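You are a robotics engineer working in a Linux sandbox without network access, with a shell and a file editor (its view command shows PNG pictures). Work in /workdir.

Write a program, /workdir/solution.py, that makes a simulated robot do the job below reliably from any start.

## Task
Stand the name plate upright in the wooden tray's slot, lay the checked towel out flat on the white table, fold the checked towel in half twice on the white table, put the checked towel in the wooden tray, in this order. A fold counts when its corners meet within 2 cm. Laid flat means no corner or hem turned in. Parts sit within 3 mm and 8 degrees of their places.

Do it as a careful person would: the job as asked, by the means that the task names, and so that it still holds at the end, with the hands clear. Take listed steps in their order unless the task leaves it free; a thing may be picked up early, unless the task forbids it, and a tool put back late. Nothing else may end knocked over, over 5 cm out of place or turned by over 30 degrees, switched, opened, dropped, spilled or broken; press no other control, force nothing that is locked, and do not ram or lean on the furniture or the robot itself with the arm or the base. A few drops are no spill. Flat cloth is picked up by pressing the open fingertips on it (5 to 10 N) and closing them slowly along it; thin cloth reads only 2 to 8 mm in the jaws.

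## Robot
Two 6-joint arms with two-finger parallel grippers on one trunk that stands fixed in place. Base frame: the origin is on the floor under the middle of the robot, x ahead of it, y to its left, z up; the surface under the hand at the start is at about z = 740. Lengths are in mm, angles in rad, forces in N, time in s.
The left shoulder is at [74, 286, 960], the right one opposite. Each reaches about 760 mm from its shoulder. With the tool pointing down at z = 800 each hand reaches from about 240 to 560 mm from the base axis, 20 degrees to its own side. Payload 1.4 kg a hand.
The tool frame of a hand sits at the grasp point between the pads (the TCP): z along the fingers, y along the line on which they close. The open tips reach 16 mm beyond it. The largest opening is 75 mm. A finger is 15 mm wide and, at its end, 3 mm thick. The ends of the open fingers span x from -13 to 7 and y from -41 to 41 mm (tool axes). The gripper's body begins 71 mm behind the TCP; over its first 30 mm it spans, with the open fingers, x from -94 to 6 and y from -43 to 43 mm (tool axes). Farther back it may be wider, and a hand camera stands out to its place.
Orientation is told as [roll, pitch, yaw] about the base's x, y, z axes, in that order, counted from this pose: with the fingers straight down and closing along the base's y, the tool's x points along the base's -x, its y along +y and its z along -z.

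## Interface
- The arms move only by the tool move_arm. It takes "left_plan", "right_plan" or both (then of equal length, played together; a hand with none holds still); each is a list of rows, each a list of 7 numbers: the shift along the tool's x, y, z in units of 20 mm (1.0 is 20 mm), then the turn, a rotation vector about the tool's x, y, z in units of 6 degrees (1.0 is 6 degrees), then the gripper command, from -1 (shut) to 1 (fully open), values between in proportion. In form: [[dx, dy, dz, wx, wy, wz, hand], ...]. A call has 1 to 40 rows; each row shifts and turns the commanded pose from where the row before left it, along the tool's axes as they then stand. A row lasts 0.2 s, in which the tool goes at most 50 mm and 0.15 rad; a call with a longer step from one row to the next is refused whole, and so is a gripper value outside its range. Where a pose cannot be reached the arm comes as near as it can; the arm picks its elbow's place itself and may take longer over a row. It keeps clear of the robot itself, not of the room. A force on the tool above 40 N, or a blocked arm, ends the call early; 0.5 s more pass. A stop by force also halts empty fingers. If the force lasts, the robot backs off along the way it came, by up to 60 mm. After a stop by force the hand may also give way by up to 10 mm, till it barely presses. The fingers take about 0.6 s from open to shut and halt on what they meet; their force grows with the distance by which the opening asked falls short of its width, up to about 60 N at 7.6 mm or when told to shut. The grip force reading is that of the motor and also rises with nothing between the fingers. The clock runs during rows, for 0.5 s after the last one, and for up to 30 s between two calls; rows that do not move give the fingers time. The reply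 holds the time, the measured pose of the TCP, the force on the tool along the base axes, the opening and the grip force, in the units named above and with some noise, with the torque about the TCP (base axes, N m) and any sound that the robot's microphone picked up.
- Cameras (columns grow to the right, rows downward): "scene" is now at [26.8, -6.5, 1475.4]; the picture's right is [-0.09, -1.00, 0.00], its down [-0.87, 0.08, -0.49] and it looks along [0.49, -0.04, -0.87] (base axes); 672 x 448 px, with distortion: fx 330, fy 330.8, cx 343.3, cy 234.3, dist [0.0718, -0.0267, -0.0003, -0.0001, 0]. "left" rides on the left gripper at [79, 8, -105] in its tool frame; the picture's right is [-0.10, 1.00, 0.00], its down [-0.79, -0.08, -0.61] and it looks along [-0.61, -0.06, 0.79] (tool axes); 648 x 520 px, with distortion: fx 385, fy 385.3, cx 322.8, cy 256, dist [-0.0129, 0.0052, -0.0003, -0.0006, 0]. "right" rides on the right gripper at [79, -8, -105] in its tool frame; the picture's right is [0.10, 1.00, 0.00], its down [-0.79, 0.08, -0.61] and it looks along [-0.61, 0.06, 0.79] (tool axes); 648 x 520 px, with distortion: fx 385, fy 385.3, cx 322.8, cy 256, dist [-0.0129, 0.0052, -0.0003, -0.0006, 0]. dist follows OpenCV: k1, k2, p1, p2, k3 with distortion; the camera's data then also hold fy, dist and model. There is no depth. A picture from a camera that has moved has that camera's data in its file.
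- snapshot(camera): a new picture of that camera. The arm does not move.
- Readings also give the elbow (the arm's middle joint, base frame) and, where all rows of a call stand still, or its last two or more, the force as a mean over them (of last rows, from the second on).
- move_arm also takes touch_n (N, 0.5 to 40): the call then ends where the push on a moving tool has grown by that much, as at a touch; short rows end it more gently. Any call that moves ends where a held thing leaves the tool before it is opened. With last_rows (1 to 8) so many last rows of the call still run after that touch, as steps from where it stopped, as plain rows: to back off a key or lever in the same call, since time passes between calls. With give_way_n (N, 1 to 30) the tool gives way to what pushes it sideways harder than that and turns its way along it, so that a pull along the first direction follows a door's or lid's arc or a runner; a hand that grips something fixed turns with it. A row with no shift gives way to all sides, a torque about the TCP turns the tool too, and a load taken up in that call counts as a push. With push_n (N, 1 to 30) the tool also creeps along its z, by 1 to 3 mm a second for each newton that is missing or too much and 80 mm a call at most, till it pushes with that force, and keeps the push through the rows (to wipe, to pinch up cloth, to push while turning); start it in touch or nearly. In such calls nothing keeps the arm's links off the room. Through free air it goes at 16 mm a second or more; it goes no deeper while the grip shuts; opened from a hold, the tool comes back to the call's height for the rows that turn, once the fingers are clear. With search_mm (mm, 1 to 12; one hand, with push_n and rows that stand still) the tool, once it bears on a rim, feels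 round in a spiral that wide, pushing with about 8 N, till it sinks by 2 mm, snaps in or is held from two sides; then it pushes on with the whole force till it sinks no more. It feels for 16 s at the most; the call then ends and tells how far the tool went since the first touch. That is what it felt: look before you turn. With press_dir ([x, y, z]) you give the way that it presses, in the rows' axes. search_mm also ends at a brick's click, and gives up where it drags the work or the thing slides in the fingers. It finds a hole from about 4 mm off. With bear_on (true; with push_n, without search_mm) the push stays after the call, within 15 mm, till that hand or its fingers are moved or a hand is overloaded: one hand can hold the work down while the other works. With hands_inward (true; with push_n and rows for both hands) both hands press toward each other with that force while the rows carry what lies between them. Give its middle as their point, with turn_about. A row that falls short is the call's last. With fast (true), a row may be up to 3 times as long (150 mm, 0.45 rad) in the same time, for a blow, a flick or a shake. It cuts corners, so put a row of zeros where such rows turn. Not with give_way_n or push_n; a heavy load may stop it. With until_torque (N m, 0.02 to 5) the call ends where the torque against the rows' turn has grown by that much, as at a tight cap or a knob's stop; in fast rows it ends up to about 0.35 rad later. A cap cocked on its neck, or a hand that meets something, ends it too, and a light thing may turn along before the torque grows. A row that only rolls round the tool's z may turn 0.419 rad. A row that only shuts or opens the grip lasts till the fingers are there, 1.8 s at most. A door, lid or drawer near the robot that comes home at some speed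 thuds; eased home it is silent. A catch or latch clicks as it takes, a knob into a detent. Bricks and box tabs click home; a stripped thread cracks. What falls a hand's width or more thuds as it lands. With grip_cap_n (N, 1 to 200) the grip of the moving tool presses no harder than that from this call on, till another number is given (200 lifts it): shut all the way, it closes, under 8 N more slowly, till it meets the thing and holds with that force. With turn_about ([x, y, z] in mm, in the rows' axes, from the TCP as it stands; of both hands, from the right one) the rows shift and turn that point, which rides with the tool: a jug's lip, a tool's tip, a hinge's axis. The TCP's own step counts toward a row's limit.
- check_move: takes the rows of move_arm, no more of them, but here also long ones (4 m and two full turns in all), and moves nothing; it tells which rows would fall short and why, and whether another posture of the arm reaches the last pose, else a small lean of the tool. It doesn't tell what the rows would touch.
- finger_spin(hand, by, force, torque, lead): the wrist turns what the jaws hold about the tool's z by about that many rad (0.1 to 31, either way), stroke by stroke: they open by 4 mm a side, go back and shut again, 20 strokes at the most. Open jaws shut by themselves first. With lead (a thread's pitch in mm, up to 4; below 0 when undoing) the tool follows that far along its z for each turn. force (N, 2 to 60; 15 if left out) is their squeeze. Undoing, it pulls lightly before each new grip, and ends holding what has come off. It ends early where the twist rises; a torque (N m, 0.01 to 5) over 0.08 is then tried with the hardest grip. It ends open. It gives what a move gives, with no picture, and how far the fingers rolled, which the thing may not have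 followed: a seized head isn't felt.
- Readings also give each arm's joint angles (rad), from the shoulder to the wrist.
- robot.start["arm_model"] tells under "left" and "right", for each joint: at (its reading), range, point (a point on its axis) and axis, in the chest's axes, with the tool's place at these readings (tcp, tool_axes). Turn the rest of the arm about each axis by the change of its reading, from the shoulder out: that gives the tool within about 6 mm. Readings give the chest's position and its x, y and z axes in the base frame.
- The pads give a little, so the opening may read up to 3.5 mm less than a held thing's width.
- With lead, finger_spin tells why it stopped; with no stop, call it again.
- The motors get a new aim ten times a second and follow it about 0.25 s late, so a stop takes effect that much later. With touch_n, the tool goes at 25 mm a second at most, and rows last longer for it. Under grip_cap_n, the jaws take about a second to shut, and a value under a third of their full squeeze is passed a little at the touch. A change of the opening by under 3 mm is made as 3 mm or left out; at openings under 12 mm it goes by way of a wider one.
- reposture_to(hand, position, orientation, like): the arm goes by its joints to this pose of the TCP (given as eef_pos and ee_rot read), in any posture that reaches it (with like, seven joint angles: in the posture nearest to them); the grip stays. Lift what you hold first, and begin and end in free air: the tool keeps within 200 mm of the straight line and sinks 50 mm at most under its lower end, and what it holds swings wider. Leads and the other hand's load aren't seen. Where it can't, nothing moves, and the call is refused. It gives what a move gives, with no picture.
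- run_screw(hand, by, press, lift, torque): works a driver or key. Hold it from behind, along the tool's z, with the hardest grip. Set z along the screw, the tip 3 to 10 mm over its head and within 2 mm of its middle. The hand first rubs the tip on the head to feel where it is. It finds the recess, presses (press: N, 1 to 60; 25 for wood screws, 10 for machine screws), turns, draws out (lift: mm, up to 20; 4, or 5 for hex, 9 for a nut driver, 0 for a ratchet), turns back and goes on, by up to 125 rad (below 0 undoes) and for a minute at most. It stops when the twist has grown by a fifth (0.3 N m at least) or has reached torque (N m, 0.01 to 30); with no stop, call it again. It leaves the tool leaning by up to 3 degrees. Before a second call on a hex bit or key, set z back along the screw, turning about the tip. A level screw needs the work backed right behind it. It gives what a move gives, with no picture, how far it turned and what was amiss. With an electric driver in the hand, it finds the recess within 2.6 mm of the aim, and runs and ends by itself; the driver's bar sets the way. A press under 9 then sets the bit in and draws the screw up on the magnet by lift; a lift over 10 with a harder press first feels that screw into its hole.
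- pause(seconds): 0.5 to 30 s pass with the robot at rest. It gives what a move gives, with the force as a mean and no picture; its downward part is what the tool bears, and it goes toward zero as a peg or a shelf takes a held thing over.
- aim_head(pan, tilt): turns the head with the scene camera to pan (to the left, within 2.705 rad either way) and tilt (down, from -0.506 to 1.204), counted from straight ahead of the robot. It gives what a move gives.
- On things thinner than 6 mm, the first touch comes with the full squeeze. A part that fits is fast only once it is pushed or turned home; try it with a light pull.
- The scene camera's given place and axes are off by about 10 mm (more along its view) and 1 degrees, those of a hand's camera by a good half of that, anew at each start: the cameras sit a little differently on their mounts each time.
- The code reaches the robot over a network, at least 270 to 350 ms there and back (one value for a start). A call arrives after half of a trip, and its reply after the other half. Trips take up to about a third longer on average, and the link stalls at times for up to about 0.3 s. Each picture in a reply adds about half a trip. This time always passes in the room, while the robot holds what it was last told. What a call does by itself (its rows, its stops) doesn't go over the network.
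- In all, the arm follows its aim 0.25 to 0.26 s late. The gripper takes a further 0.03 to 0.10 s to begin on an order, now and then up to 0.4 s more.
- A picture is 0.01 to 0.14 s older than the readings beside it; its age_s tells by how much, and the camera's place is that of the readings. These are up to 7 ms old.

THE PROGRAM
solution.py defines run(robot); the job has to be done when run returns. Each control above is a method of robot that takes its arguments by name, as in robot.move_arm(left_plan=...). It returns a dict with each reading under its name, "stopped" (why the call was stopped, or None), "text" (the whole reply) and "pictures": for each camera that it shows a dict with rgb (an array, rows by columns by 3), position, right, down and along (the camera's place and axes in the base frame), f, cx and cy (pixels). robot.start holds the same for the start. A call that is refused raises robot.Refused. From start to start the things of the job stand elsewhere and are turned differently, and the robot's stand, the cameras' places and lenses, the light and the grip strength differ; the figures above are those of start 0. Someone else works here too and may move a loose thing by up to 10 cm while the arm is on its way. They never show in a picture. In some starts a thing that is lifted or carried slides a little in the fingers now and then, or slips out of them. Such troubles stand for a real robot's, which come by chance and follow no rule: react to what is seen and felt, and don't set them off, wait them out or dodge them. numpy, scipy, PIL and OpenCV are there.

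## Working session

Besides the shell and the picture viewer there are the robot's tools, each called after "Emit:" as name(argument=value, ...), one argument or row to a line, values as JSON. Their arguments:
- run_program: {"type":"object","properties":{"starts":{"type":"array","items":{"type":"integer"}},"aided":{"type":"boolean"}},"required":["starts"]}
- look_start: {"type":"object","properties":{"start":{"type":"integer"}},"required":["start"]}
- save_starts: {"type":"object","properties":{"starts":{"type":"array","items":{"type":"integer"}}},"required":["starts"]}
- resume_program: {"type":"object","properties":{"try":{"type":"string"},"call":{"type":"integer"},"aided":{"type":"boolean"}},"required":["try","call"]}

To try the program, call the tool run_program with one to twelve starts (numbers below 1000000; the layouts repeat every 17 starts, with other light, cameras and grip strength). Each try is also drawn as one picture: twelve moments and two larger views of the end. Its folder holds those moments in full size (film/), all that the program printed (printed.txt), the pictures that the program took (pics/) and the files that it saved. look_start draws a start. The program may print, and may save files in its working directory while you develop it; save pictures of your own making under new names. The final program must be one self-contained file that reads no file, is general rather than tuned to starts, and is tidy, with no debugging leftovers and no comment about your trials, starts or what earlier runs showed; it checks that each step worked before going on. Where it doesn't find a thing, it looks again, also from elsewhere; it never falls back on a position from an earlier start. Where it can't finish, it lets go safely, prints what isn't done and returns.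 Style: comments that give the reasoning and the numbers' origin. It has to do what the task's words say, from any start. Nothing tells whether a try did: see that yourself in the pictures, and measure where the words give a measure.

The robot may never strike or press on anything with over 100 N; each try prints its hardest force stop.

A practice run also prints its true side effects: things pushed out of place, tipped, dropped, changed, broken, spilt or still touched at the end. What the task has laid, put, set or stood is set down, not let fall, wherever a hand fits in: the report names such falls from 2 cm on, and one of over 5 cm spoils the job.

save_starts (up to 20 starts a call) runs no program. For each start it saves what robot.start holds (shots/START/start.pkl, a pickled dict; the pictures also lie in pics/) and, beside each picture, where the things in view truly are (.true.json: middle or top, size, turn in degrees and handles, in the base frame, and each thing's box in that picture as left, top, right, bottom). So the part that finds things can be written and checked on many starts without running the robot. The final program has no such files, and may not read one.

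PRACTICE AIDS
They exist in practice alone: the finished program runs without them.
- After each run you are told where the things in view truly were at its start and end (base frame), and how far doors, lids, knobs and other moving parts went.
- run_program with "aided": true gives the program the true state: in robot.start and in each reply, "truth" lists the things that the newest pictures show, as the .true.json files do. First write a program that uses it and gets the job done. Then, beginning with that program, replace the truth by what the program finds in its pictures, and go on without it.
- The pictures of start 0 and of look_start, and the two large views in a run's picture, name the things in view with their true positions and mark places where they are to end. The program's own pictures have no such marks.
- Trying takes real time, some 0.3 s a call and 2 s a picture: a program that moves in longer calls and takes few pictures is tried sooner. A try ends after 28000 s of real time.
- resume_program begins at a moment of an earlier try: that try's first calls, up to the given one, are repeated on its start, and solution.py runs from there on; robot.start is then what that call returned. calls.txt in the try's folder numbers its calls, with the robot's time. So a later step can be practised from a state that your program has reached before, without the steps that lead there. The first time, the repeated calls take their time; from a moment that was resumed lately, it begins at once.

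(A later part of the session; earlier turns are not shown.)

View /workdir/tmp/a.png

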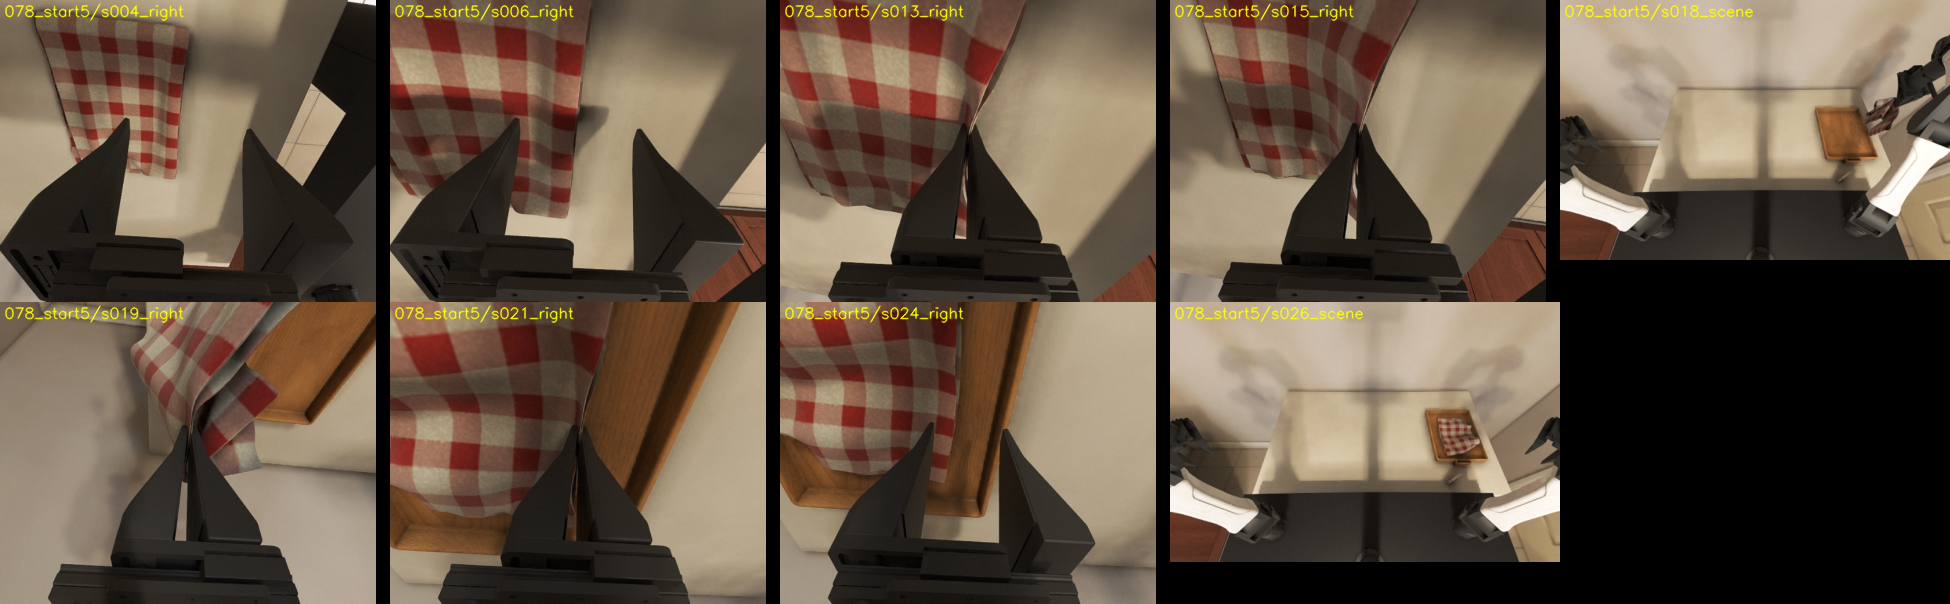

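```bash
cd /workdir && cat src/k_cloth.py src/m_fold.py
```

```text
# ---------------------------------------------------------------- handling cloth

PINCH_MM = 44.0          # narrower jaws raise too low a pleat to hold
HEM_GRIP = vec(14, 32)   # from the side and from the held hem: the sides then hang straight
LOW_Z = TABLE_Z + 15     # fingertips at the end of a lay-down
STRIP_Z = TABLE_Z + 45   # down to here the strip of cloth beyond the fingers hangs free
WIDE_SPAN = 260.0        # two grippers that face each other need this much

# Where to pinch, the heading along which the jaws are to close, and the heading toward the towel's middle.
Spot = namedtuple("Spot", "point closing inward")


class Lost(Exception):
    """The towel isn't in the hand, or not where it was seen: look again."""


class OutOfReach(Lost):
    """No pose of the hand gets to that spot."""


def both(angle):
    """A direction for the left hand and its mirror image for the right one."""
    return {hand: SIDE[hand] * np.radians(angle) for hand in HANDS}


def yaw_of(R):
    return heading(R[:, 1]) - np.pi / 2


def shifted(spot, shift):
    return spot._replace(point=spot.point + shift)


def by_hand(spots):
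    return dict(zip(HANDS, sorted(spots, key=lambda spot: -spot.point[1])))


def glide(start, end, high, low):
    """The way of a lay-down. It sinks at 45 degrees and then levels out, so that the hand outruns the cloth it pays out."""
    return [np.r_[start + s * (end - start), low + (high - low) * (1 - s) ** 1.4] for s in np.linspace(0, 1, 8)]


class ClothHands:
    """Pinches, stretches and lays down. The towel is stiff and keeps its creases. So the jaws close along
    its threads (a slanting crease turns a corner in), each hand turns with the cloth it holds, and cloth is
    always laid down trailing, which draws it flat."""

    def __init__(self, station):
        self.station, self.body = station, station.body
        self.holds = {}       # for each hand that holds cloth: the heading toward the towel's middle, counted from its yaw
        for arm in self.body.arm.values():
            arm.floor = self.floor

    def floor(self, points):
        """The height of the table, the tray, the name plate or the robot's stand, with some room round them."""
        stand = (points[..., 0] < 170) & (np.abs(points[..., 1]) < 420)
        points = into(self.station.tray, points)
        tray, plate = (np.abs(points) < TRAY_HALF + 25).all(-1), (np.abs(points - (BOX_X, 0)) < (55, 75)).all(-1)
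        return np.select([stand, plate, tray], [895, RIM_Z + 35, RIM_Z], TABLE_Z)

    def look(self):
        return self.station.look_at_table(self.holds)

    def room(self, half=TOWEL[0] / 2 + 40, wish=0.0):
        """The table's near and far x, and the y nearest to wish that has that much free table on both sides."""
        (near, right), (far, left) = self.station.table
        rim = out_of(self.station.tray, TRAY_HALF * SQUARE)[:, 1]
        right, left = (right, rim.min()) if self.station.near == "left" else (rim.max(), left)
        spare = min(half, (left - right) / 2)
        return near, far, float(np.clip(wish, right + spare, left - spare))

    def nearer_hand(self, point):
        return "left" if point[1] > 0 else "right"

    def azimuth(self, hand, point):
        return heading(point - self.body.arm[hand].base[:2])

    def pinch_pose(self, hand, spot, slew=20):
        """Of the two yaws that close the jaws that way, the one whose camera looks at the cloth, if the arm allows."""
        low, high = self.station.table
        wish = heading(along(spot.inward) + 0.3 * along(self.azimuth(hand, spot.point) - SIDE[hand] * 0.5))
        yaw = wish + wrap(spot.closing + np.pi / 2 - wish, np.pi)
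        if ((spot.point > low + 20) & (spot.point < high - 60)).all():
            for turn, off in ((0, 10), (np.pi, 10), (0, slew), (np.pi, slew)):
                pose = self.body.arm[hand].reach(at_height(spot.point, TABLE_Z), yaw + turn, 0.0, True, off)
                if pose is not None:
                    return pose
        raise OutOfReach("%s %s" % (hand, spot.point))

    def within_reach(self, spots):
        try:
            return all([self.pinch_pose(hand, spot) for hand, spot in spots.items()])
        except OutOfReach:
            return False

    def hover(self, poses, height, grip):
        self.body.move({h: (p + height * UP, R) for h, (p, R) in poses.items()}, by_joints=True, grip=grip)
        self.body.settle(poses)

    def peer(self, spots, height):
        """Each hand's own view of its spot from that height; backing off keeps the spot between the fingers."""
        poses = {}
        for hand, spot in spots.items():
            p, R = self.pinch_pose(hand, spot, 60)
            p, arm = p + height * UP, self.body.arm[hand]
            back = p - 0.6 * (height - 30) * along(yaw_of(R))
            poses[hand] = (back, R) if arm.fits(back, R, 0.05) else (p, R) if arm.fits(p, R, 0.03) else (
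                arm.reach(at_height(spot.point, TABLE_Z + height), yaw_of(R)))
            if poses[hand] is None:
                raise OutOfReach
        self.hover(poses, 0, 1.0)
        return {hand: Top(self.body.look(hand), self.station.table, self.station.tray) for hand in spots}

    def match(self, spots, top):
        """The scene camera is off by up to 20 mm, half the pattern's period. So each hand looks for the
        towel's outline from high up, and then for the checks round its spot. Returns the shifts and the close views."""
        shifts = dict.fromkeys(spots, vec(0, 0))
        for height, radius, reach in ((150, 240, 36), (30, 70, 14)):
            views = self.peer({h: shifted(spot, shifts[h]) for h, spot in spots.items()}, height)
            for hand, close in views.items():
                shifts[hand], likeness = top.offset(close, spots[hand].point, shifts[hand], radius, reach)
                if likeness < 0.76:
                    raise Lost
        return shifts, views

    def take(self, spots, top):
        shifts = self.match(spots, top)[0]
        self.pinch({hand: shifted(spot, shifts[hand]) for hand, spot in spots.items()})

    def press_depth(self, hand, p):
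        """The arm is the softer the farther it reaches."""
        return PRESS + 0.06 * max(norm((p - self.body.arm[hand].base)[:2]) - 420, -60)

    def level(self, hands):
        """Half a degree of roll puts all the load on one fingertip, which then only drags the cloth. The
        torque (0.15 N m or more) tells which one, so each hand rolls till it turns round."""
        body, sides = self.body, dict.fromkeys(hands, 0)
        for _ in range(5):
            goals = {}
            for hand, before in list(sides.items()):
                p, R = body.aim(hand)
                axis = unit(np.cross(UP, R[:, 1]))
                torque = axis @ body.now[hand + "_moment"]
                print("   level", hand[0], "%.2f" % torque)
                sides[hand] = side = np.sign(torque) * (abs(torque) > 0.08)
                if side:
                    axes = rot(np.radians(0.45 if side == -before else 0.9) * side * axis) @ R
                    goals[hand] = p + TIP * (R - axes)[:, 2], axes
                if side in (0, -before):
                    del sides[hand]
            if goals:
                body.move(goals, rest=int(bool(sides)))
            if not sides:
                return

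    def pinch(self, spots):
        """Presses the open fingertips on the cloth and closes them along it."""
        body = self.body
        poses = {hand: self.pinch_pose(hand, spot, 30) for hand, spot in spots.items()}
        self.hover(poses, np.clip(min(body.tip(hand)[2] for hand in spots) - TABLE_Z - 8, 22, 55), opening(PINCH_MM))
        body.move({h: [(p + 12 * UP, R), (p - self.press_depth(h, p) * UP, R)] for h, (p, R) in poses.items()}, step=9, rest=1)
        self.level(poses)
        felt = {h: (np.degrees(body.pose(h)[1][2, 1]), body.pose(h)[1][:, 0] @ body.now[h + "_moment"], body.tip(h)[2] - TABLE_Z, body.now[h + "_wrist_force"][2]) for h in poses}
        if body.jaws(poses, -1.0, rows=5):
            body.jaws(poses, -1.0, rows=2)          # a pleat that gives way can end the call early
        body.move({h: (p + 16 * UP, R) for h, (p, R) in poses.items()}, step=14)
        for hand, (p, R) in poses.items():
            dev_pinch(body, hand, poses[hand], felt[hand])
            if body.width(hand) > 0.5:
                self.holds[hand] = spots[hand].inward - yaw_of(R)
        if any(hand not in self.holds for hand in spots):
            raise Lost

    def inward(self, hand):
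        return yaw_of(self.body.aim(hand)[1]) + self.holds[hand]

    def carry(self, ways, step=30):
        """ways: for each hand a list of places for its fingertips, each with the heading that its cloth is to have there."""
        goals = {}
        for hand, way in ways.items():
            goals[hand] = [self.body.arm[hand].hold(tip, inward - self.holds[hand]) for tip, inward in way]
            if any(pose is None for pose in goals[hand]):
                raise Lost("no hold %s %s" % (hand, way))
        stopped = self.body.move(goals, step=step, by_joints=True)
        if stopped: print("STOP", stopped[:70], {h: self.body.tip(h).round() for h in ways})
        if stopped or any(self.body.width(hand) < 0.3 for hand in ways):
            raise Lost

    def carry_pair(self, way, span, inward, step=25):
        self.carry({h: [(middle + vec(0, SIDE[h] * span / 2, 0), inward[h]) for middle in way] for h in HANDS}, step)

    def stretch(self, middle, most, inward):
        """Lifts the towel, turns it square to the robot and moves the hands apart till it holds them back; returns that span."""
        body, ways = self.body, {}
        left, right = (body.tip(hand) for hand in HANDS)
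        span, turn = min(max(norm(left - right) - 15, WIDE_SPAN), most - 8), heading(left - right) - np.pi / 2
        for hand in HANDS:
            ways[hand] = [(s * middle + (1 - s) * (left + right) / 2 + SIDE[hand] * span / 2 * along(np.pi / 2 + share * turn),
                           self.inward(hand) if share == 1 else inward[hand] + share * turn) for s, share in ((0.25, 1), (0.65, 0.5), (1, 0))]
        self.carry(ways)
        while True:
            lag = sum(SIDE[h] * (body.aim(h)[0] - body.pose(h)[0])[1] for h in HANDS)
            if lag > 12 or span >= most:
                print("  span %.0f lag %.0f" % (span, lag))
                return span - np.clip(lag - 6, 0, 20)
            span = min(span + 22, most)
            self.carry_pair([middle], span, inward)

    def release(self, slides):
        """The fingertips open while they press on the table: that spreads the pleat again. Sliding
        meanwhile, they spread it to that side only."""
        body, lands, strokes, ups = self.body, {}, {}, {}
        for hand, slide in slides.items():
            p, R = body.aim(hand)
            p, R = body.arm[hand].reach(at_height(p + TIP * R[:, 2] + slide, TABLE_Z), yaw_of(R), 0.0, True, 40) or (p + slide, R)
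            del self.holds[hand]
            down = p - (self.press_depth(hand, p) - 6) * UP
            lands[hand], ups[hand] = [(p - slide + 8 * UP, R), (down - slide, R)], (p + 60 * UP, R)
            strokes[hand] = [(down - max(1 - s, 0) * slide, R, opening(min(s + 0.2, 1) * (PINCH_MM + 8)))
                             for s in np.linspace(0, 1.2, 7)]
        body.move(lands, step=9)
        body.play(strokes)
        body.move(ups, step=15)

    def let_go(self, hands):
        self.release(dict.fromkeys(hands, np.zeros(3)))

    def put_down(self):
        """Lowers whatever the hands still hold to the table and lets go; empty hands rise clear of it."""
        body = self.body
        self.holds = {hand: hold for hand, hold in self.holds.items() if body.width(hand) > 0.3}
        tips = {hand: body.tip(hand) for hand in self.holds}
        if any(tip[2] > STRIP_Z + 15 for tip in tips.values()):
            near, _, y = self.room()
            shift = vec(max(near + 140, 400), y, 0) - np.mean(list(tips.values()), 0)
            for hand, tip in tips.items():
                tips[hand] = [body.arm[hand].hold(at_height(tip + shift, z), yaw_of(body.aim(hand)[1]))
                              for z in (max(tip[2], 1000), STRIP_Z)]
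            body.move({hand: way for hand, way in tips.items() if all(way)}, step=25, by_joints=True)
        if self.holds:
            self.let_go(list(self.holds))
        low = {hand: body.pose(hand) for hand in HANDS if body.tip(hand)[2] < STRIP_Z}
        if low:
            self.hover(low, 50, 1.0)

    def fold_along(self, sheet, v, way, end, aside=0.0):
        """Both hands lift the towel by the line v mm from its hem 0-1 and lay it down, going away from
        the robot (way = 1) or toward it, with that line at x = end. The part that leads ends underneath."""
        frames = sheet.frames(vec((HEM_GRIP[0], v), (TOWEL[0] - HEM_GRIP[0], v)))
        self.take(by_hand(Spot(frame[:2], frame[2] + np.pi / 2, frame[2] + turn) for frame, turn in zip(frames, (0, np.pi))), sheet.top)
        y, hanging = self.room(wish=aside)[2], max(v, TOWEL[1] - v)
        span = self.stretch(vec(450, y, TABLE_Z + hanging + 25), TOWEL[0] - 16, both(-90))
        self.carry_pair(glide(vec(end - way * (hanging + 55), y), vec(end, y), TABLE_Z + hanging + 10, LOW_Z), span, both(-90))
        self.release(dict.fromkeys(HANDS, vec(way * PINCH_MM / 2, 0, 0)))


# ---------------------------------------------------------------- steps 3 and 4: folding, and into the tray

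FOLDED = {1: vec(437, 157), 2: vec(211, 157)}      # as measured: each fold's bend takes up a few mm
LAYER = 1.15             # the cloth's thickness, as felt
BITE = 24.0              # so much of the hems stands up between the jaws
GAP = 11.0               # the outer finger comes down this far beyond the hems


class Folding(ClothHands):
    """The first fold is made by lifting the towel by the fold line; the corners then miss by twice the pinch's
    error. A pinch doesn't take several layers surely, so from then on the towel is held by its hems."""

    def run(self, folds=0):
        for _ in range(10):
            try:
                if folds == 0:
                    self.fold_along(Flattening(self.station).run(), TOWEL[1] / 2, -1, max(self.room()[0] + 60, 340))
                else:
                    top, frame, size = self.packet(folds)
                    if frame is None:
                        folds = 0
                        continue
                    if folds == 2:
                        return self.stow(top, frame, size)
                    self.fold_across(top, frame, size)
                folds += 1
            except Lost as lost:
                blame(lost)
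                self.put_down()
        raise Trouble("the towel is not folded")

    def packet(self, folds):
        """The view, and the folded towel's frame (x along its length, toward the tray) and size; None for the
        frame if the size is wrong. Corners that miss by 20 mm make it 10 mm wider across the fold."""
        top = self.look()
        sheets = top.sheets()
        if not sheets:
            return top, None, None
        frame, size = sheets[0].outline()
        if size[0] < size[1]:
            frame, size = frame + (0, 0, np.pi / 2), size[::-1]
        toward = SIDE[self.station.near] * np.pi / 2
        frame[2] = toward + wrap(frame[2] - toward, np.pi)
        dev_fold(self.body, frame, size, sheets[0])
        return top, frame if (np.abs(size - FOLDED[folds]) < 16).all() else None, size

    def end_of(self, close, end, back, slack):
        """end is a frame in the middle of a short end of the folded towel, with x pointing outward. Returns it as
        a close view shows it, going by the outermost hem and by the far side, where the corners are."""
        far, half = -np.sign(np.sin(end[2])), FOLDED[1][1] / 2
        end = end + (0, 0, wrap(close.grain(out_of(end, (-25, far * 35))) - end[2], np.pi / 2))
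        box = close.extent(end, (-back, -half - slack), (slack + 15, half + slack))
        if box is None:
            raise Lost
        shift = vec(box[1, 0], box[int(far > 0), 1] - far * half)
        print("   end", shift, box.ravel(), np.degrees(end[2]).round(1))
        if np.abs(shift).max() > slack - 3:
            raise Lost
        return np.r_[out_of(end, shift), end[2]]

    def take_hems(self, hand, top, end, layers):
        """One finger pins all layers, the other comes along the table and turns their hems up against it.
        Returns where the pinning finger stood."""
        body, thick = self.body, layers * LAYER
        spot = Spot(end[:2], end[2], self.azimuth(hand, end[:2]) - SIDE[hand] * 0.3)
        shifts, views = self.match({hand: spot}, top)
        end = self.end_of(views[hand], end + np.r_[shifts[hand], 0], 60, 30)
        out = along(end[2])
        pin = np.r_[out_of(end, (-BITE, 0)), TABLE_Z + thick]
        p, upright = self.pinch_pose(hand, Spot(pin[:2], end[2], spot.inward), 10)

        def roll(width):         # the pinning finger stands on the stack, the other on the table
            return rot(np.arcsin(thick / (width + 3)) * np.cross(UP, out))

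        def pose(inner, R, width):
            return inner + width / 2 * R[:, 1] * np.sign(R[:, 1] @ out) - TIP * R[:, 2], R

        wide, R = BITE + GAP, roll(BITE + GAP) @ upright
        self.hover({hand: pose(pin, R, wide)}, 25, opening(wide))
        body.move({hand: [pose(pin + height * UP, R, wide) for height in (10, -self.press_depth(hand, p))]}, step=9, rest=1)
        self.level([hand])
        p, R = body.aim(hand)
        inner, R = p - pose(np.zeros(3), R, wide)[0], roll(BITE) @ roll(wide).T @ R
        if body.play({hand: [(*pose(inner, R, width), opening(width)) for width in np.r_[wide - 5:0:-5, 0, 0, 0]]}):
            body.jaws([hand], -1.0, rows=2)
        self.holds[hand] = end[2] + np.pi - yaw_of(upright)
        w0 = body.width(hand)
        self.carry({hand: [(pin + 20 * UP - 3 * out, end[2] + np.pi), (pin + 65 * UP - 25 * out, end[2] + np.pi)]}, step=14)
        close = Top(body.look(hand), self.station.table, self.station.tray)
        left = close.at(out_of(end, cells((-8, -10), (0, 10)) * RES)).mean()
        print("#%d hems %s w %.1f %.1f left %.2f roll %.1f" % (body.robot.n, hand[0], w0, body.width(hand), left, np.degrees(np.arcsin(abs(R[2, 1])))))
        dev_fold(body, end, vec(0, 0), None)
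        if left > 0.4:           # a layer stayed behind
            self.lay_hems(hand, [pin + 12 * UP], end[2] + np.pi, out)
            raise Lost
        return pin

    def lay_hems(self, hand, way, inward, out):
        """Ends that way low over the towel. Only the finger on the side out moves off, and the hems fall after it."""
        body = self.body
        self.carry({hand: [(tip, inward) for tip in way]}, step=15)
        body.look(hand)
        lag = (way[-1] - body.tip(hand)) * (1, 1, 0)
        print("   lag", way[-1] - body.tip(hand))
        p, R = body.aim(hand)
        body.play({hand: [(p + 0.7 * lag + width / 2 * out - min(width / 3, 6) * UP, R, opening(width + 4)) for width in range(0, 41, 8)]})
        del self.holds[hand]
        body.move({hand: (body.aim(hand)[0] + 65 * UP, R)}, step=15)

    def fold_across(self, top, frame, size):
        """Hangs the towel by one end and lays it down in a U. The held end lands the way it lay, which undoes the grip's creases."""
        hand, length = self.station.near, FOLDED[1][0] - BITE
        pin = self.take_hems(hand, top, np.r_[out_of(frame, (size[0] / 2, 0)), frame[2]], 2)
        near, _, y = self.room(85, SIDE[hand] * 130)
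        end = vec(max(near + 115, 380), y, SIDE[hand] * np.pi / 2)
        out, inward, home = along(end[2]), end[2] + np.pi, at_height(end, TABLE_Z)
        way = [pin + 130 * along(frame[2] + np.pi) + 300 * UP] + [home - back * out + (length + up) * UP for back, up in V.get('way', ((0, 25), (60, -25), (290, -215)))]
        self.carry({hand: [(tip, inward) for tip in way[:2]]}, step=25)
        self.body.jaws([hand], -1.0, rows=1, rest=3)
        dev_look(self.body, end)
        self.carry({hand: [(tip, inward) for tip in way[2:]]}, step=20)
        dev_look(self.body, end)

        def arc(end):
            goal = np.r_[out_of(end, (2 - BITE, 0)), TABLE_Z + 14]
            return [goal + (way[-1] - goal) * (1 - np.sin(a), 1 - np.sin(a), np.cos(a) ** 1.3) for a in np.linspace(0, 1.57, 8)]

        self.carry({hand: [(tip, inward) for tip in arc(end)[1:4]]}, step=17)
        close = Top(self.body.look(hand), self.station.table, self.station.tray)
        end = self.end_of(close, self.end_of(close, end, 55, 60), 55, 30)
        dev_fold(self.body, end, vec(0, 0), None)
        self.lay_hems(hand, arc(end)[4:], end[2] + np.pi, along(end[2]))

    def stow(self, top, frame, size):
        """The hand on the tray's side takes the four hems, turns the hanging towel lengthwise to the tray and lays it in."""
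        hand, tray = self.station.near, self.station.tray
        pin = self.take_hems(hand, top, np.r_[out_of(frame, (size[0] / 2, 0)), frame[2]], 4)
        hanging, inward = FOLDED[2][0] - BITE, frame[2] + np.pi
        way = glide(out_of(tray, (TRAY_HALF[0] + 5, 0)), out_of(tray, (-78, 0)), RIM_Z + hanging, TRAY_FLOOR + 14)
        above = pin + 110 * along(inward) + (hanging + 80) * UP
        self.carry({hand: [(above, inward), (way[0] + 50 * UP, tray[2])]}, step=20)
        self.lay_hems(hand, way, tray[2], -along(tray[2]))
        self.body.look(hand)
        self.look()
        dev_fold(self.body, tray, vec(0, 0), None)
```

```bash
cd /workdir && cat src/a_core.py
```

```text
from collections import namedtuple

import numpy as np
import cv2
from scipy import ndimage, optimize
from scipy.spatial.transform import Rotation

HANDS = ("left", "right")
SIDE = {"left": 1.0, "right": -1.0}
OTHER = {"left": "right", "right": "left"}
UP = np.array([0.0, 0.0, 1.0])
TABLE_Z = 740.0                       # given height of the work surface
TIP = 16.0                            # the fingertips reach this far beyond the TCP
OPEN_MM = 75.0
DOWN = np.diag([-1.0, 1.0, -1.0])     # tool axes at roll = pitch = yaw = 0
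HAND_HULL = np.array([(x, y, z) for y in (-50, 50) for x, z in ((-94, -71), (6, -71), (50, -90), (100, -100))])  # body, camera


class Trouble(Exception):
    """A step cannot be done."""


# ---------------------------------------------------------------- geometry

def vec(*v):
    return np.array(v, float)


def norm(v):
    return float(np.linalg.norm(v))


def unit(v):
    return np.asarray(v, float) / max(norm(v), 1e-9)


def at_height(p, z):
    return vec(p[0], p[1], z)


def heading(v):
    return float(np.arctan2(v[1], v[0]))


def along(angle):
    return vec(np.cos(angle), np.sin(angle), 0.0)


def wrap(angle, period=2 * np.pi):
    return (angle + period / 2) % period - period / 2


def rot(v):
    return Rotation.from_rotvec(v).as_matrix()


def rotvec(R):
    return Rotation.from_matrix(R).as_rotvec()


def tool_down(yaw, lean=0.0, roll=0.0):
    """Fingers down with the hand camera looking toward yaw; lean swings the fingertips
    that way (about the closing line), roll swings them to the left of it."""
    cy, sy, cl, sl, cr, sr = np.cos(yaw), np.sin(yaw), np.cos(lean), np.sin(lean), np.cos(roll), np.sin(roll)
    return (np.array([[cy, -sy, 0], [sy, cy, 0], [0, 0, 1]]) @ np.array([[cl, 0, -sl], [0, 1, 0], [sl, 0, cl]])
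            @ np.array([[1, 0, 0], [0, cr, -sr], [0, sr, cr]]) @ DOWN)


# ---------------------------------------------------------------- arm kinematics

class Arm:
    """Closed-form kinematics; the lengths and limits are taken from the robot's arm_model.
    Joints here: azimuth, shoulder, elbow, wrist pitch, wrist side tilt, roll."""

    def __init__(self, model, chest):
        point, axis = np.array(model["point"]) + chest, np.array(model["axis"])
        at, limits = np.array(model["at"]), np.array(model["range"])
        self.base = at_height(point[0], point[1][2])
        self.offset = norm(point[1] - self.base)
        self.upper, self.fore = norm(point[3] - point[1]), norm(point[4] - point[3])
        self.crank = at[1] + at[3] - np.arccos((point[4] - point[3])[2] / self.fore)
        wrist = point[6] + axis[6] * ((point[5] - point[6]) @ axis[6])
        self.link = norm(wrist - point[4])
        self.tcp = np.array(model["tool_axes"]) @ (np.array(model["tcp"]) + chest - wrist)
        self.limits = np.array([[-2.5, 2.5], limits[1], limits[3], limits[4],
                                limits[5] - np.pi / 2, limits[6]])
        self.error = np.zeros(6)
        self.floor = lambda points: TABLE_Z          # how high the things under these points are

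    def points(self, q):
        """Shoulder, elbow, wrist pitch joint and wrist centre."""
        out = along(q[0])
        pts = [self.base + self.offset * out]
        for length, a in ((self.upper, q[1]), (self.fore, q[1] + q[2] - self.crank),
                          (self.link, q[1] + q[2] + q[3])):
            pts.append(pts[-1] + length * (out * np.sin(a) + UP * np.cos(a)))
        return pts

    def pose(self, q):
        R = self.axes(q[0], q[1] + q[2] + q[3], q[4], q[5])
        return self.points(q)[3] + R @ self.tcp, R

    @staticmethod
    def axes(azimuth, pitch, side, roll):
        return rot(UP * azimuth) @ Rotation.from_euler("YXZ", [pitch, side, roll]).as_matrix()

    def angles(self, p, R):
        """The inverse of axes."""
        azimuth = heading(p - R @ self.tcp - self.base)
        c, s = np.cos(azimuth), np.sin(azimuth)
        M = np.array([[c, s, 0], [-s, c, 0], [0, 0, 1]]) @ R
        return vec(azimuth, np.arctan2(M[0, 2], M[2, 2]) % (2 * np.pi),
                   -np.arcsin(np.clip(M[1, 2], -1, 1)), np.arctan2(M[1, 0], M[1, 1]))

    def true(self, p, R, sign=1.0):
        """Where the hand is when it reads (p, R): each joint's reading is off by a steady angle."""
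        q = self.joints(p, R)
        return (p, R) if q is None else self.pose(q + sign * self.error)

    def read(self, p, R):
        return self.true(p, R, -1.0)

    def joints(self, p, R):
        """The elbow-up solution, or None beyond the arm's length."""
        w = p - R @ self.tcp - self.base
        azimuth, pitch, side, roll = self.angles(p, R)
        r = np.hypot(w[0], w[1]) - self.offset - self.link * np.sin(pitch)
        z = w[2] - self.link * np.cos(pitch)
        bend = (r * r + z * z - self.upper ** 2 - self.fore ** 2) / (2 * self.upper * self.fore)
        if abs(bend) >= 1:
            return None
        bend = np.arccos(bend)
        shoulder = np.arctan2(r, z) - np.arctan2(self.fore * np.sin(bend), self.upper + self.fore * np.cos(bend))
        elbow = bend + self.crank
        return vec(azimuth, shoulder, elbow, pitch - shoulder - elbow, side, roll)

    def margin(self, p, R):
        """Rad left to the nearest joint limit; a nearly straight elbow counts as one."""
        q = self.joints(p, R)
        if q is None:
            return -1.0
        q = q - self.error
        return float(min((q - self.limits[:, 0]).min(), (self.limits[:, 1] - q).min(),
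                         q[2] - self.crank - 0.3))

    def fits(self, p, R, margin=0.1):
        hull = p + HAND_HULL @ R.T
        return (hull[:, 2] - self.floor(hull)).min() > 12 and self.margin(p, R) > margin

    def reach(self, tip, yaw, lean=0.0, on_table=False, slew=90):
        """The pose with the fingertips at tip that is nearest to the wished lean and yaw, slew degrees off at the
        most. On the table both tips must be level, and beyond 38 degrees of lean the camera would touch."""
        leans = np.arange(-22, 39, 4) if on_table else np.arange(-10, 91, 8)
        rolls = [0] if on_table else np.arange(-60, 61, 10)
        grid = np.radians([(t, l, r) for t in np.arange(-slew, slew + 1, 5 if on_table else 10) for l in leans for r in rolls])
        grid = np.vstack([[0, lean, 0], grid])
        cost = (9 if on_table else 1) * grid[:, 0] ** 2 + (grid[:, 1] - lean) ** 2 + 1.5 * grid[:, 2] ** 2
        for turn, tilt, roll in grid[np.argsort(cost, kind="stable")]:
            R = tool_down(yaw + turn, tilt, roll)
            p = tip - TIP * R[:, 2]
            if self.fits(p, R) and (not on_table or self.margin(p + 60 * UP, R) > 0.05):
                return p, R
        return None

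    def hold(self, tip, yaw):
        """The same for a hand that carries cloth. It gains reach by swinging its fingers away from the
        robot, if possible about the base's y, which doesn't twist a hem held between both hands."""
        outward = heading(tip - self.base)
        grid = np.array([(tilt, share * outward, turn) for tilt in np.radians(np.arange(-35, 100, 5))
                         for share in (0, 0.35, 0.7, 1) for turn in np.radians(np.arange(-180, 180, 15))])
        cost = 0.3 * grid[:, 0] ** 2 + 2 * (grid[:, 1] * np.sin(grid[:, 0])) ** 2 + grid[:, 2] ** 2
        for tilt, way, turn in grid[np.argsort(cost, kind="stable")]:
            R = rot(tilt * along(way - np.pi / 2)) @ tool_down(yaw + turn)
            p = tip - TIP * R[:, 2]
            if self.fits(p, R, 0.12):
                return p, R
        return None


# ---------------------------------------------------------------- cameras

class View:
    """A picture with the pinhole model of its camera (R: right, down, along as columns)."""

    def __init__(self, picture, camera="scene"):
        self.camera, self.tool, self.opening = camera, None, OPEN_MM
        self.rgb = np.ascontiguousarray(picture["rgb"][:, :, :3]).astype(np.uint8)
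        self.K = np.array([[picture["f"], 0, picture["cx"]],
                           [0, picture.get("fy", picture["f"]), picture["cy"]], [0, 0, 1.0]])
        self.dist = np.array(picture.get("dist", np.zeros(5)), float)
        axes = np.array([picture["right"], picture["down"], picture["along"]], float).T
        self.R = Rotation.from_matrix(axes).as_matrix()
        self.p = np.array(picture["position"], float)
        self.given = self.p, self.R

    def hues(self, blur=0.8):
        """log(R/G) and log(G/B): shadows hardly change these."""
        f = cv2.GaussianBlur(self.rgb.astype(np.float32), (0, 0), blur) + 4
        return np.log(f[..., 0] / f[..., 1]), np.log(f[..., 1] / f[..., 2])

    def hidden(self):
        """The pixels that a hand camera's own fingers and gripper cover, with a margin."""
        mask = np.zeros(self.rgb.shape[:2], np.uint8)
        if self.tool is not None:
            p, R = self.tool
            for side in (-1, 1):
                finger = [(x, side * (self.opening / 2 + y), z) for x, y, z in
                          ((7, 0, 16), (7, 3, 16), (-13, 0, 16), (7, 27, -50), (-50, 0, -60), (7, 0, -75), (7, 20, -75))]
                cv2.fillConvexPoly(mask, cv2.convexHull(self.project(p + finger @ R.T).astype(np.int32)), 1)
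            mask[int(self.project(p + R @ vec(6, 0, -64))[1]):] = 1
        return cv2.dilate(mask, np.ones((13, 13), np.uint8)) > 0

    def inside(self, pixels, margin=0):
        rows, columns = self.rgb.shape[:2]
        return ((pixels >= margin) & (pixels <= vec(columns - 1, rows - 1) - margin)).all(-1)

    def project(self, points):
        points = np.asarray(points, float)
        c = (points - self.p) @ self.R
        depth = np.maximum(c[..., 2], 1e-3)
        x, y = c[..., 0] / depth, c[..., 1] / depth
        r2 = np.minimum(x * x + y * y, 2.2)       # the lens polynomial holds only within the picture
        k1, k2, p1, p2, k3 = self.dist[:5]
        gain = 1 + r2 * (k1 + r2 * (k2 + r2 * k3))
        u = x * gain + 2 * p1 * x * y + p2 * (r2 + 2 * x * x)
        v = y * gain + p1 * (r2 + 2 * y * y) + 2 * p2 * x * y
        return np.stack([self.K[0, 0] * u + self.K[0, 2], self.K[1, 1] * v + self.K[1, 2]], -1)

    def rays(self, pixels):
        pixels = np.asarray(pixels, float)
        flat = cv2.undistortPoints(pixels.reshape(-1, 1, 2), self.K, self.dist).reshape(-1, 2)
        d = np.c_[flat, np.ones(len(flat))] @ self.R.T
        return (d / np.linalg.norm(d, axis=1, keepdims=True)).reshape(pixels.shape[:-1] + (3,))

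    def on_level(self, pixels, z):
        d = self.rays(pixels)
        return self.p + d * ((z - self.p[2]) / np.minimum(d[..., 2], -1e-3))[..., None]


# ---------------------------------------------------------------- motion

ROW_MM, ROW_RAD = 20.0, np.radians(6.0)      # the units of a move_arm row


class Body:
    """Moves the arms to poses in the base frame. Rows are relative, so the commanded pose
    (aim) is kept here; it differs from the measured one when a hand presses on something."""

    def __init__(self, robot):
        self.robot, self.now = robot, robot.start
        chest = np.array(self.now["chest position"], float)
        self.arm = {h: Arm(robot.start["arm_model"][h], chest) for h in HANDS}
        self.grip = {h: 1.0 for h in HANDS}
        self.told = {h: self.reading(h) for h in HANDS}
        self.mount = {camera: np.zeros(6) for camera in ("scene",) + HANDS}    # shift and turn, camera axes
        self.seat = {}                                                         # hand cameras, tool axes
        for hand in HANDS:
            view, (p, R) = View(robot.start["pictures"][hand]), self.reading(hand)
            self.seat[hand] = R.T @ (view.p - p), R.T @ view.R

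    def reading(self, hand):
        R = Rotation.from_euler("xyz", self.now[hand + "_ee_rot"]).as_matrix() @ DOWN
        return np.array(self.now[hand + "_eef_pos"], float), R

    def pose(self, hand):
        return self.arm[hand].true(*self.reading(hand))

    def aim(self, hand):
        return self.arm[hand].true(*self.told[hand])

    def tip(self, hand):
        p, R = self.pose(hand)
        return p + TIP * R[:, 2]

    def width(self, hand):
        return float(self.now[hand + "_grip_width"])

    def look(self, camera):
        view = View(self.robot.snapshot(camera=camera)["pictures"][camera], camera)
        if camera in HANDS:
            view.opening = self.width(camera)
        return self.correct(view)

    def correct(self, view):
        """Puts the view's camera where it truly is; a hand's view also gets the tool's pose."""
        p, R = view.given
        if view.camera in HANDS:
            shift, turn = self.seat[view.camera]
            view.tool = self.arm[view.camera].true(p - R @ turn.T @ shift, R @ turn.T)
            p, R = view.tool[0] + view.tool[1] @ shift, view.tool[1] @ turn
        mount = self.mount[view.camera]
        view.p, view.R = p + R @ mount[:3], R @ rot(mount[3:])
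        return view

    def play(self, paths, **options):
        """paths: for each hand a list of (position, axes, grip), one for each row."""
        count = max(len(path) for path in paths.values())
        paths = {h: [(*self.arm[h].read(p, R), grip) for p, R, grip in path] for h, path in paths.items()}
        plans, last = {h: [] for h in paths}, dict(self.told)
        for k in range(count):
            ends = {h: path[min(k, len(path) - 1)] for h, path in paths.items()}
            parts = max(max(norm(p - last[h][0]) / 49, norm(rotvec(last[h][1].T @ R)) / 0.148)
                        for h, (p, R, _) in ends.items())       # a row goes 50 mm and 0.15 rad at the most
            parts /= 3 if options.get("fast") else 1
            for hand, (*end, grip) in ends.items():
                for p, R in self.route(hand, last[hand], end, int(parts) + 1, False):
                    p0, R0 = last[hand]
                    row = np.r_[R0.T @ (p - p0) / ROW_MM, rotvec(R0.T @ R) / ROW_RAD, np.clip(grip, -1, 1)]
                    plans[hand].append([float(x) for x in row])
                    last[hand] = p, R
        for first in range(0, max(map(len, plans.values())), 40):
            part = {hand + "_plan": rows[first:first + 40] for hand, rows in plans.items()}
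            self.now = self.robot.move_arm(**part, **options)
            for hand in plans:
                self.grip[hand] = part[hand + "_plan"][-1][6]
            if self.now["stopped"]:
                break
        stopped = self.now["stopped"]
        for hand, path in paths.items():
            p, R = self.reading(hand)
            astray = norm(p - path[-1][0]) > 35 or norm(rotvec(R.T @ path[-1][1])) > 0.12
            self.told[hand] = (p, R) if self.now["stopped"] or astray else path[-1][:2]
            stopped = stopped or (astray and "fell short")
        return stopped

    def settle(self, hands):
        """For hands in free air. A row that falls a little short ends its call unnoticed, and all later
        rows are off by as much; friction alone leaves 7 mm and 1.2 degrees. An absolute move sets that right."""
        for hand in hands:
            (p, R), (aim, axes) = self.reading(hand), self.told[hand]
            if norm(p - aim) > 9 or norm(rotvec(R.T @ axes)) > 0.025:
                print("  settle", hand[0], "%.0f %.1f" % (norm(p - aim), np.degrees(norm(rotvec(R.T @ axes)))))
                try:
                    self.now = self.robot.reposture_to(
                        hand=hand, position=aim.tolist(), like=list(self.now[hand + "_joint angles"]),
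                        orientation=Rotation.from_matrix(axes @ DOWN).as_euler("xyz").tolist())
                except self.robot.Refused:
                    self.told[hand] = p, R

    def route(self, hand, start, goal, count, by_joints):
        """count poses from start to goal, on a straight line or evenly in the joints."""
        arm = self.arm[hand]
        steps = np.arange(1, count + 1) / count
        if by_joints:
            q0, q1 = arm.joints(*start), arm.joints(*goal)
            if q0 is not None and q1 is not None:
                return [arm.pose(q0 + s * (q1 - q0)) for s in steps]
        turn = rotvec(start[1].T @ goal[1])
        return [(start[0] + s * (goal[0] - start[0]), start[1] @ rot(s * turn)) for s in steps]

    def move(self, goals, step=40.0, by_joints=False, grip=None, rest=0, **options):
        """goals: for each hand a pose or a list of poses, passed together, at step mm a row."""
        goals = {h: g if isinstance(g, list) else [g] for h, g in goals.items()}
        last = {h: self.aim(h) for h in goals}
        paths = {h: [] for h in goals}
        for k in range(max(len(g) for g in goals.values())):
            ends = {h: g[min(k, len(g) - 1)] for h, g in goals.items()}
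            count = 1
            while True:
                legs = {h: self.route(h, last[h], ends[h], count, by_joints) for h in goals}
                over = max(max(norm(b[0] - a[0]) / step, norm(rotvec(a[1].T @ b[1])) / 0.14)
                           for h, leg in legs.items() for a, b in zip([last[h]] + leg, leg))
                if over <= 1.0:
                    break
                count = max(count + 1, int(count * over))
            for h, leg in legs.items():
                paths[h] += [(p, R, self.grip[h] if grip is None else grip) for p, R in leg]
            last = ends
        return self.play({h: path + path[-1:] * rest for h, path in paths.items()}, **options)

    def approach(self, hand, goal, back, distances):
        """Nears goal by way of these distances along back. Friction leaves the hand a few mm off its aim,
        by a lag that changes little while no joint turns back; each step makes up for most of the lag read."""
        self.move({hand: (goal[0] + distances[0] * back, goal[1])}, step=6, rest=1)
        for before, distance in zip(distances, distances[1:]):
            (p, R), (aim, axes) = self.pose(hand), self.aim(hand)
            lag = goal[0] + before * back - p
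            self.move({hand: (aim + 0.75 * lag + (distance - before) * back, goal[1] @ R.T @ axes)}, step=6, rest=1)

    def jaws(self, hands, grip, rows=4, rest=2, **options):
        """Brings the fingers to grip over that many rows while the arms stand still."""
        paths = {}
        for hand in hands:
            values = list(np.linspace(self.grip[hand], grip, rows + 1)[1:]) + [grip] * rest
            paths[hand] = [(*self.aim(hand), g) for g in values]
        return self.play(paths, **options)


def opening(mm):
    """The gripper command for that opening."""
    return 2.0 * mm / OPEN_MM - 1.0
```

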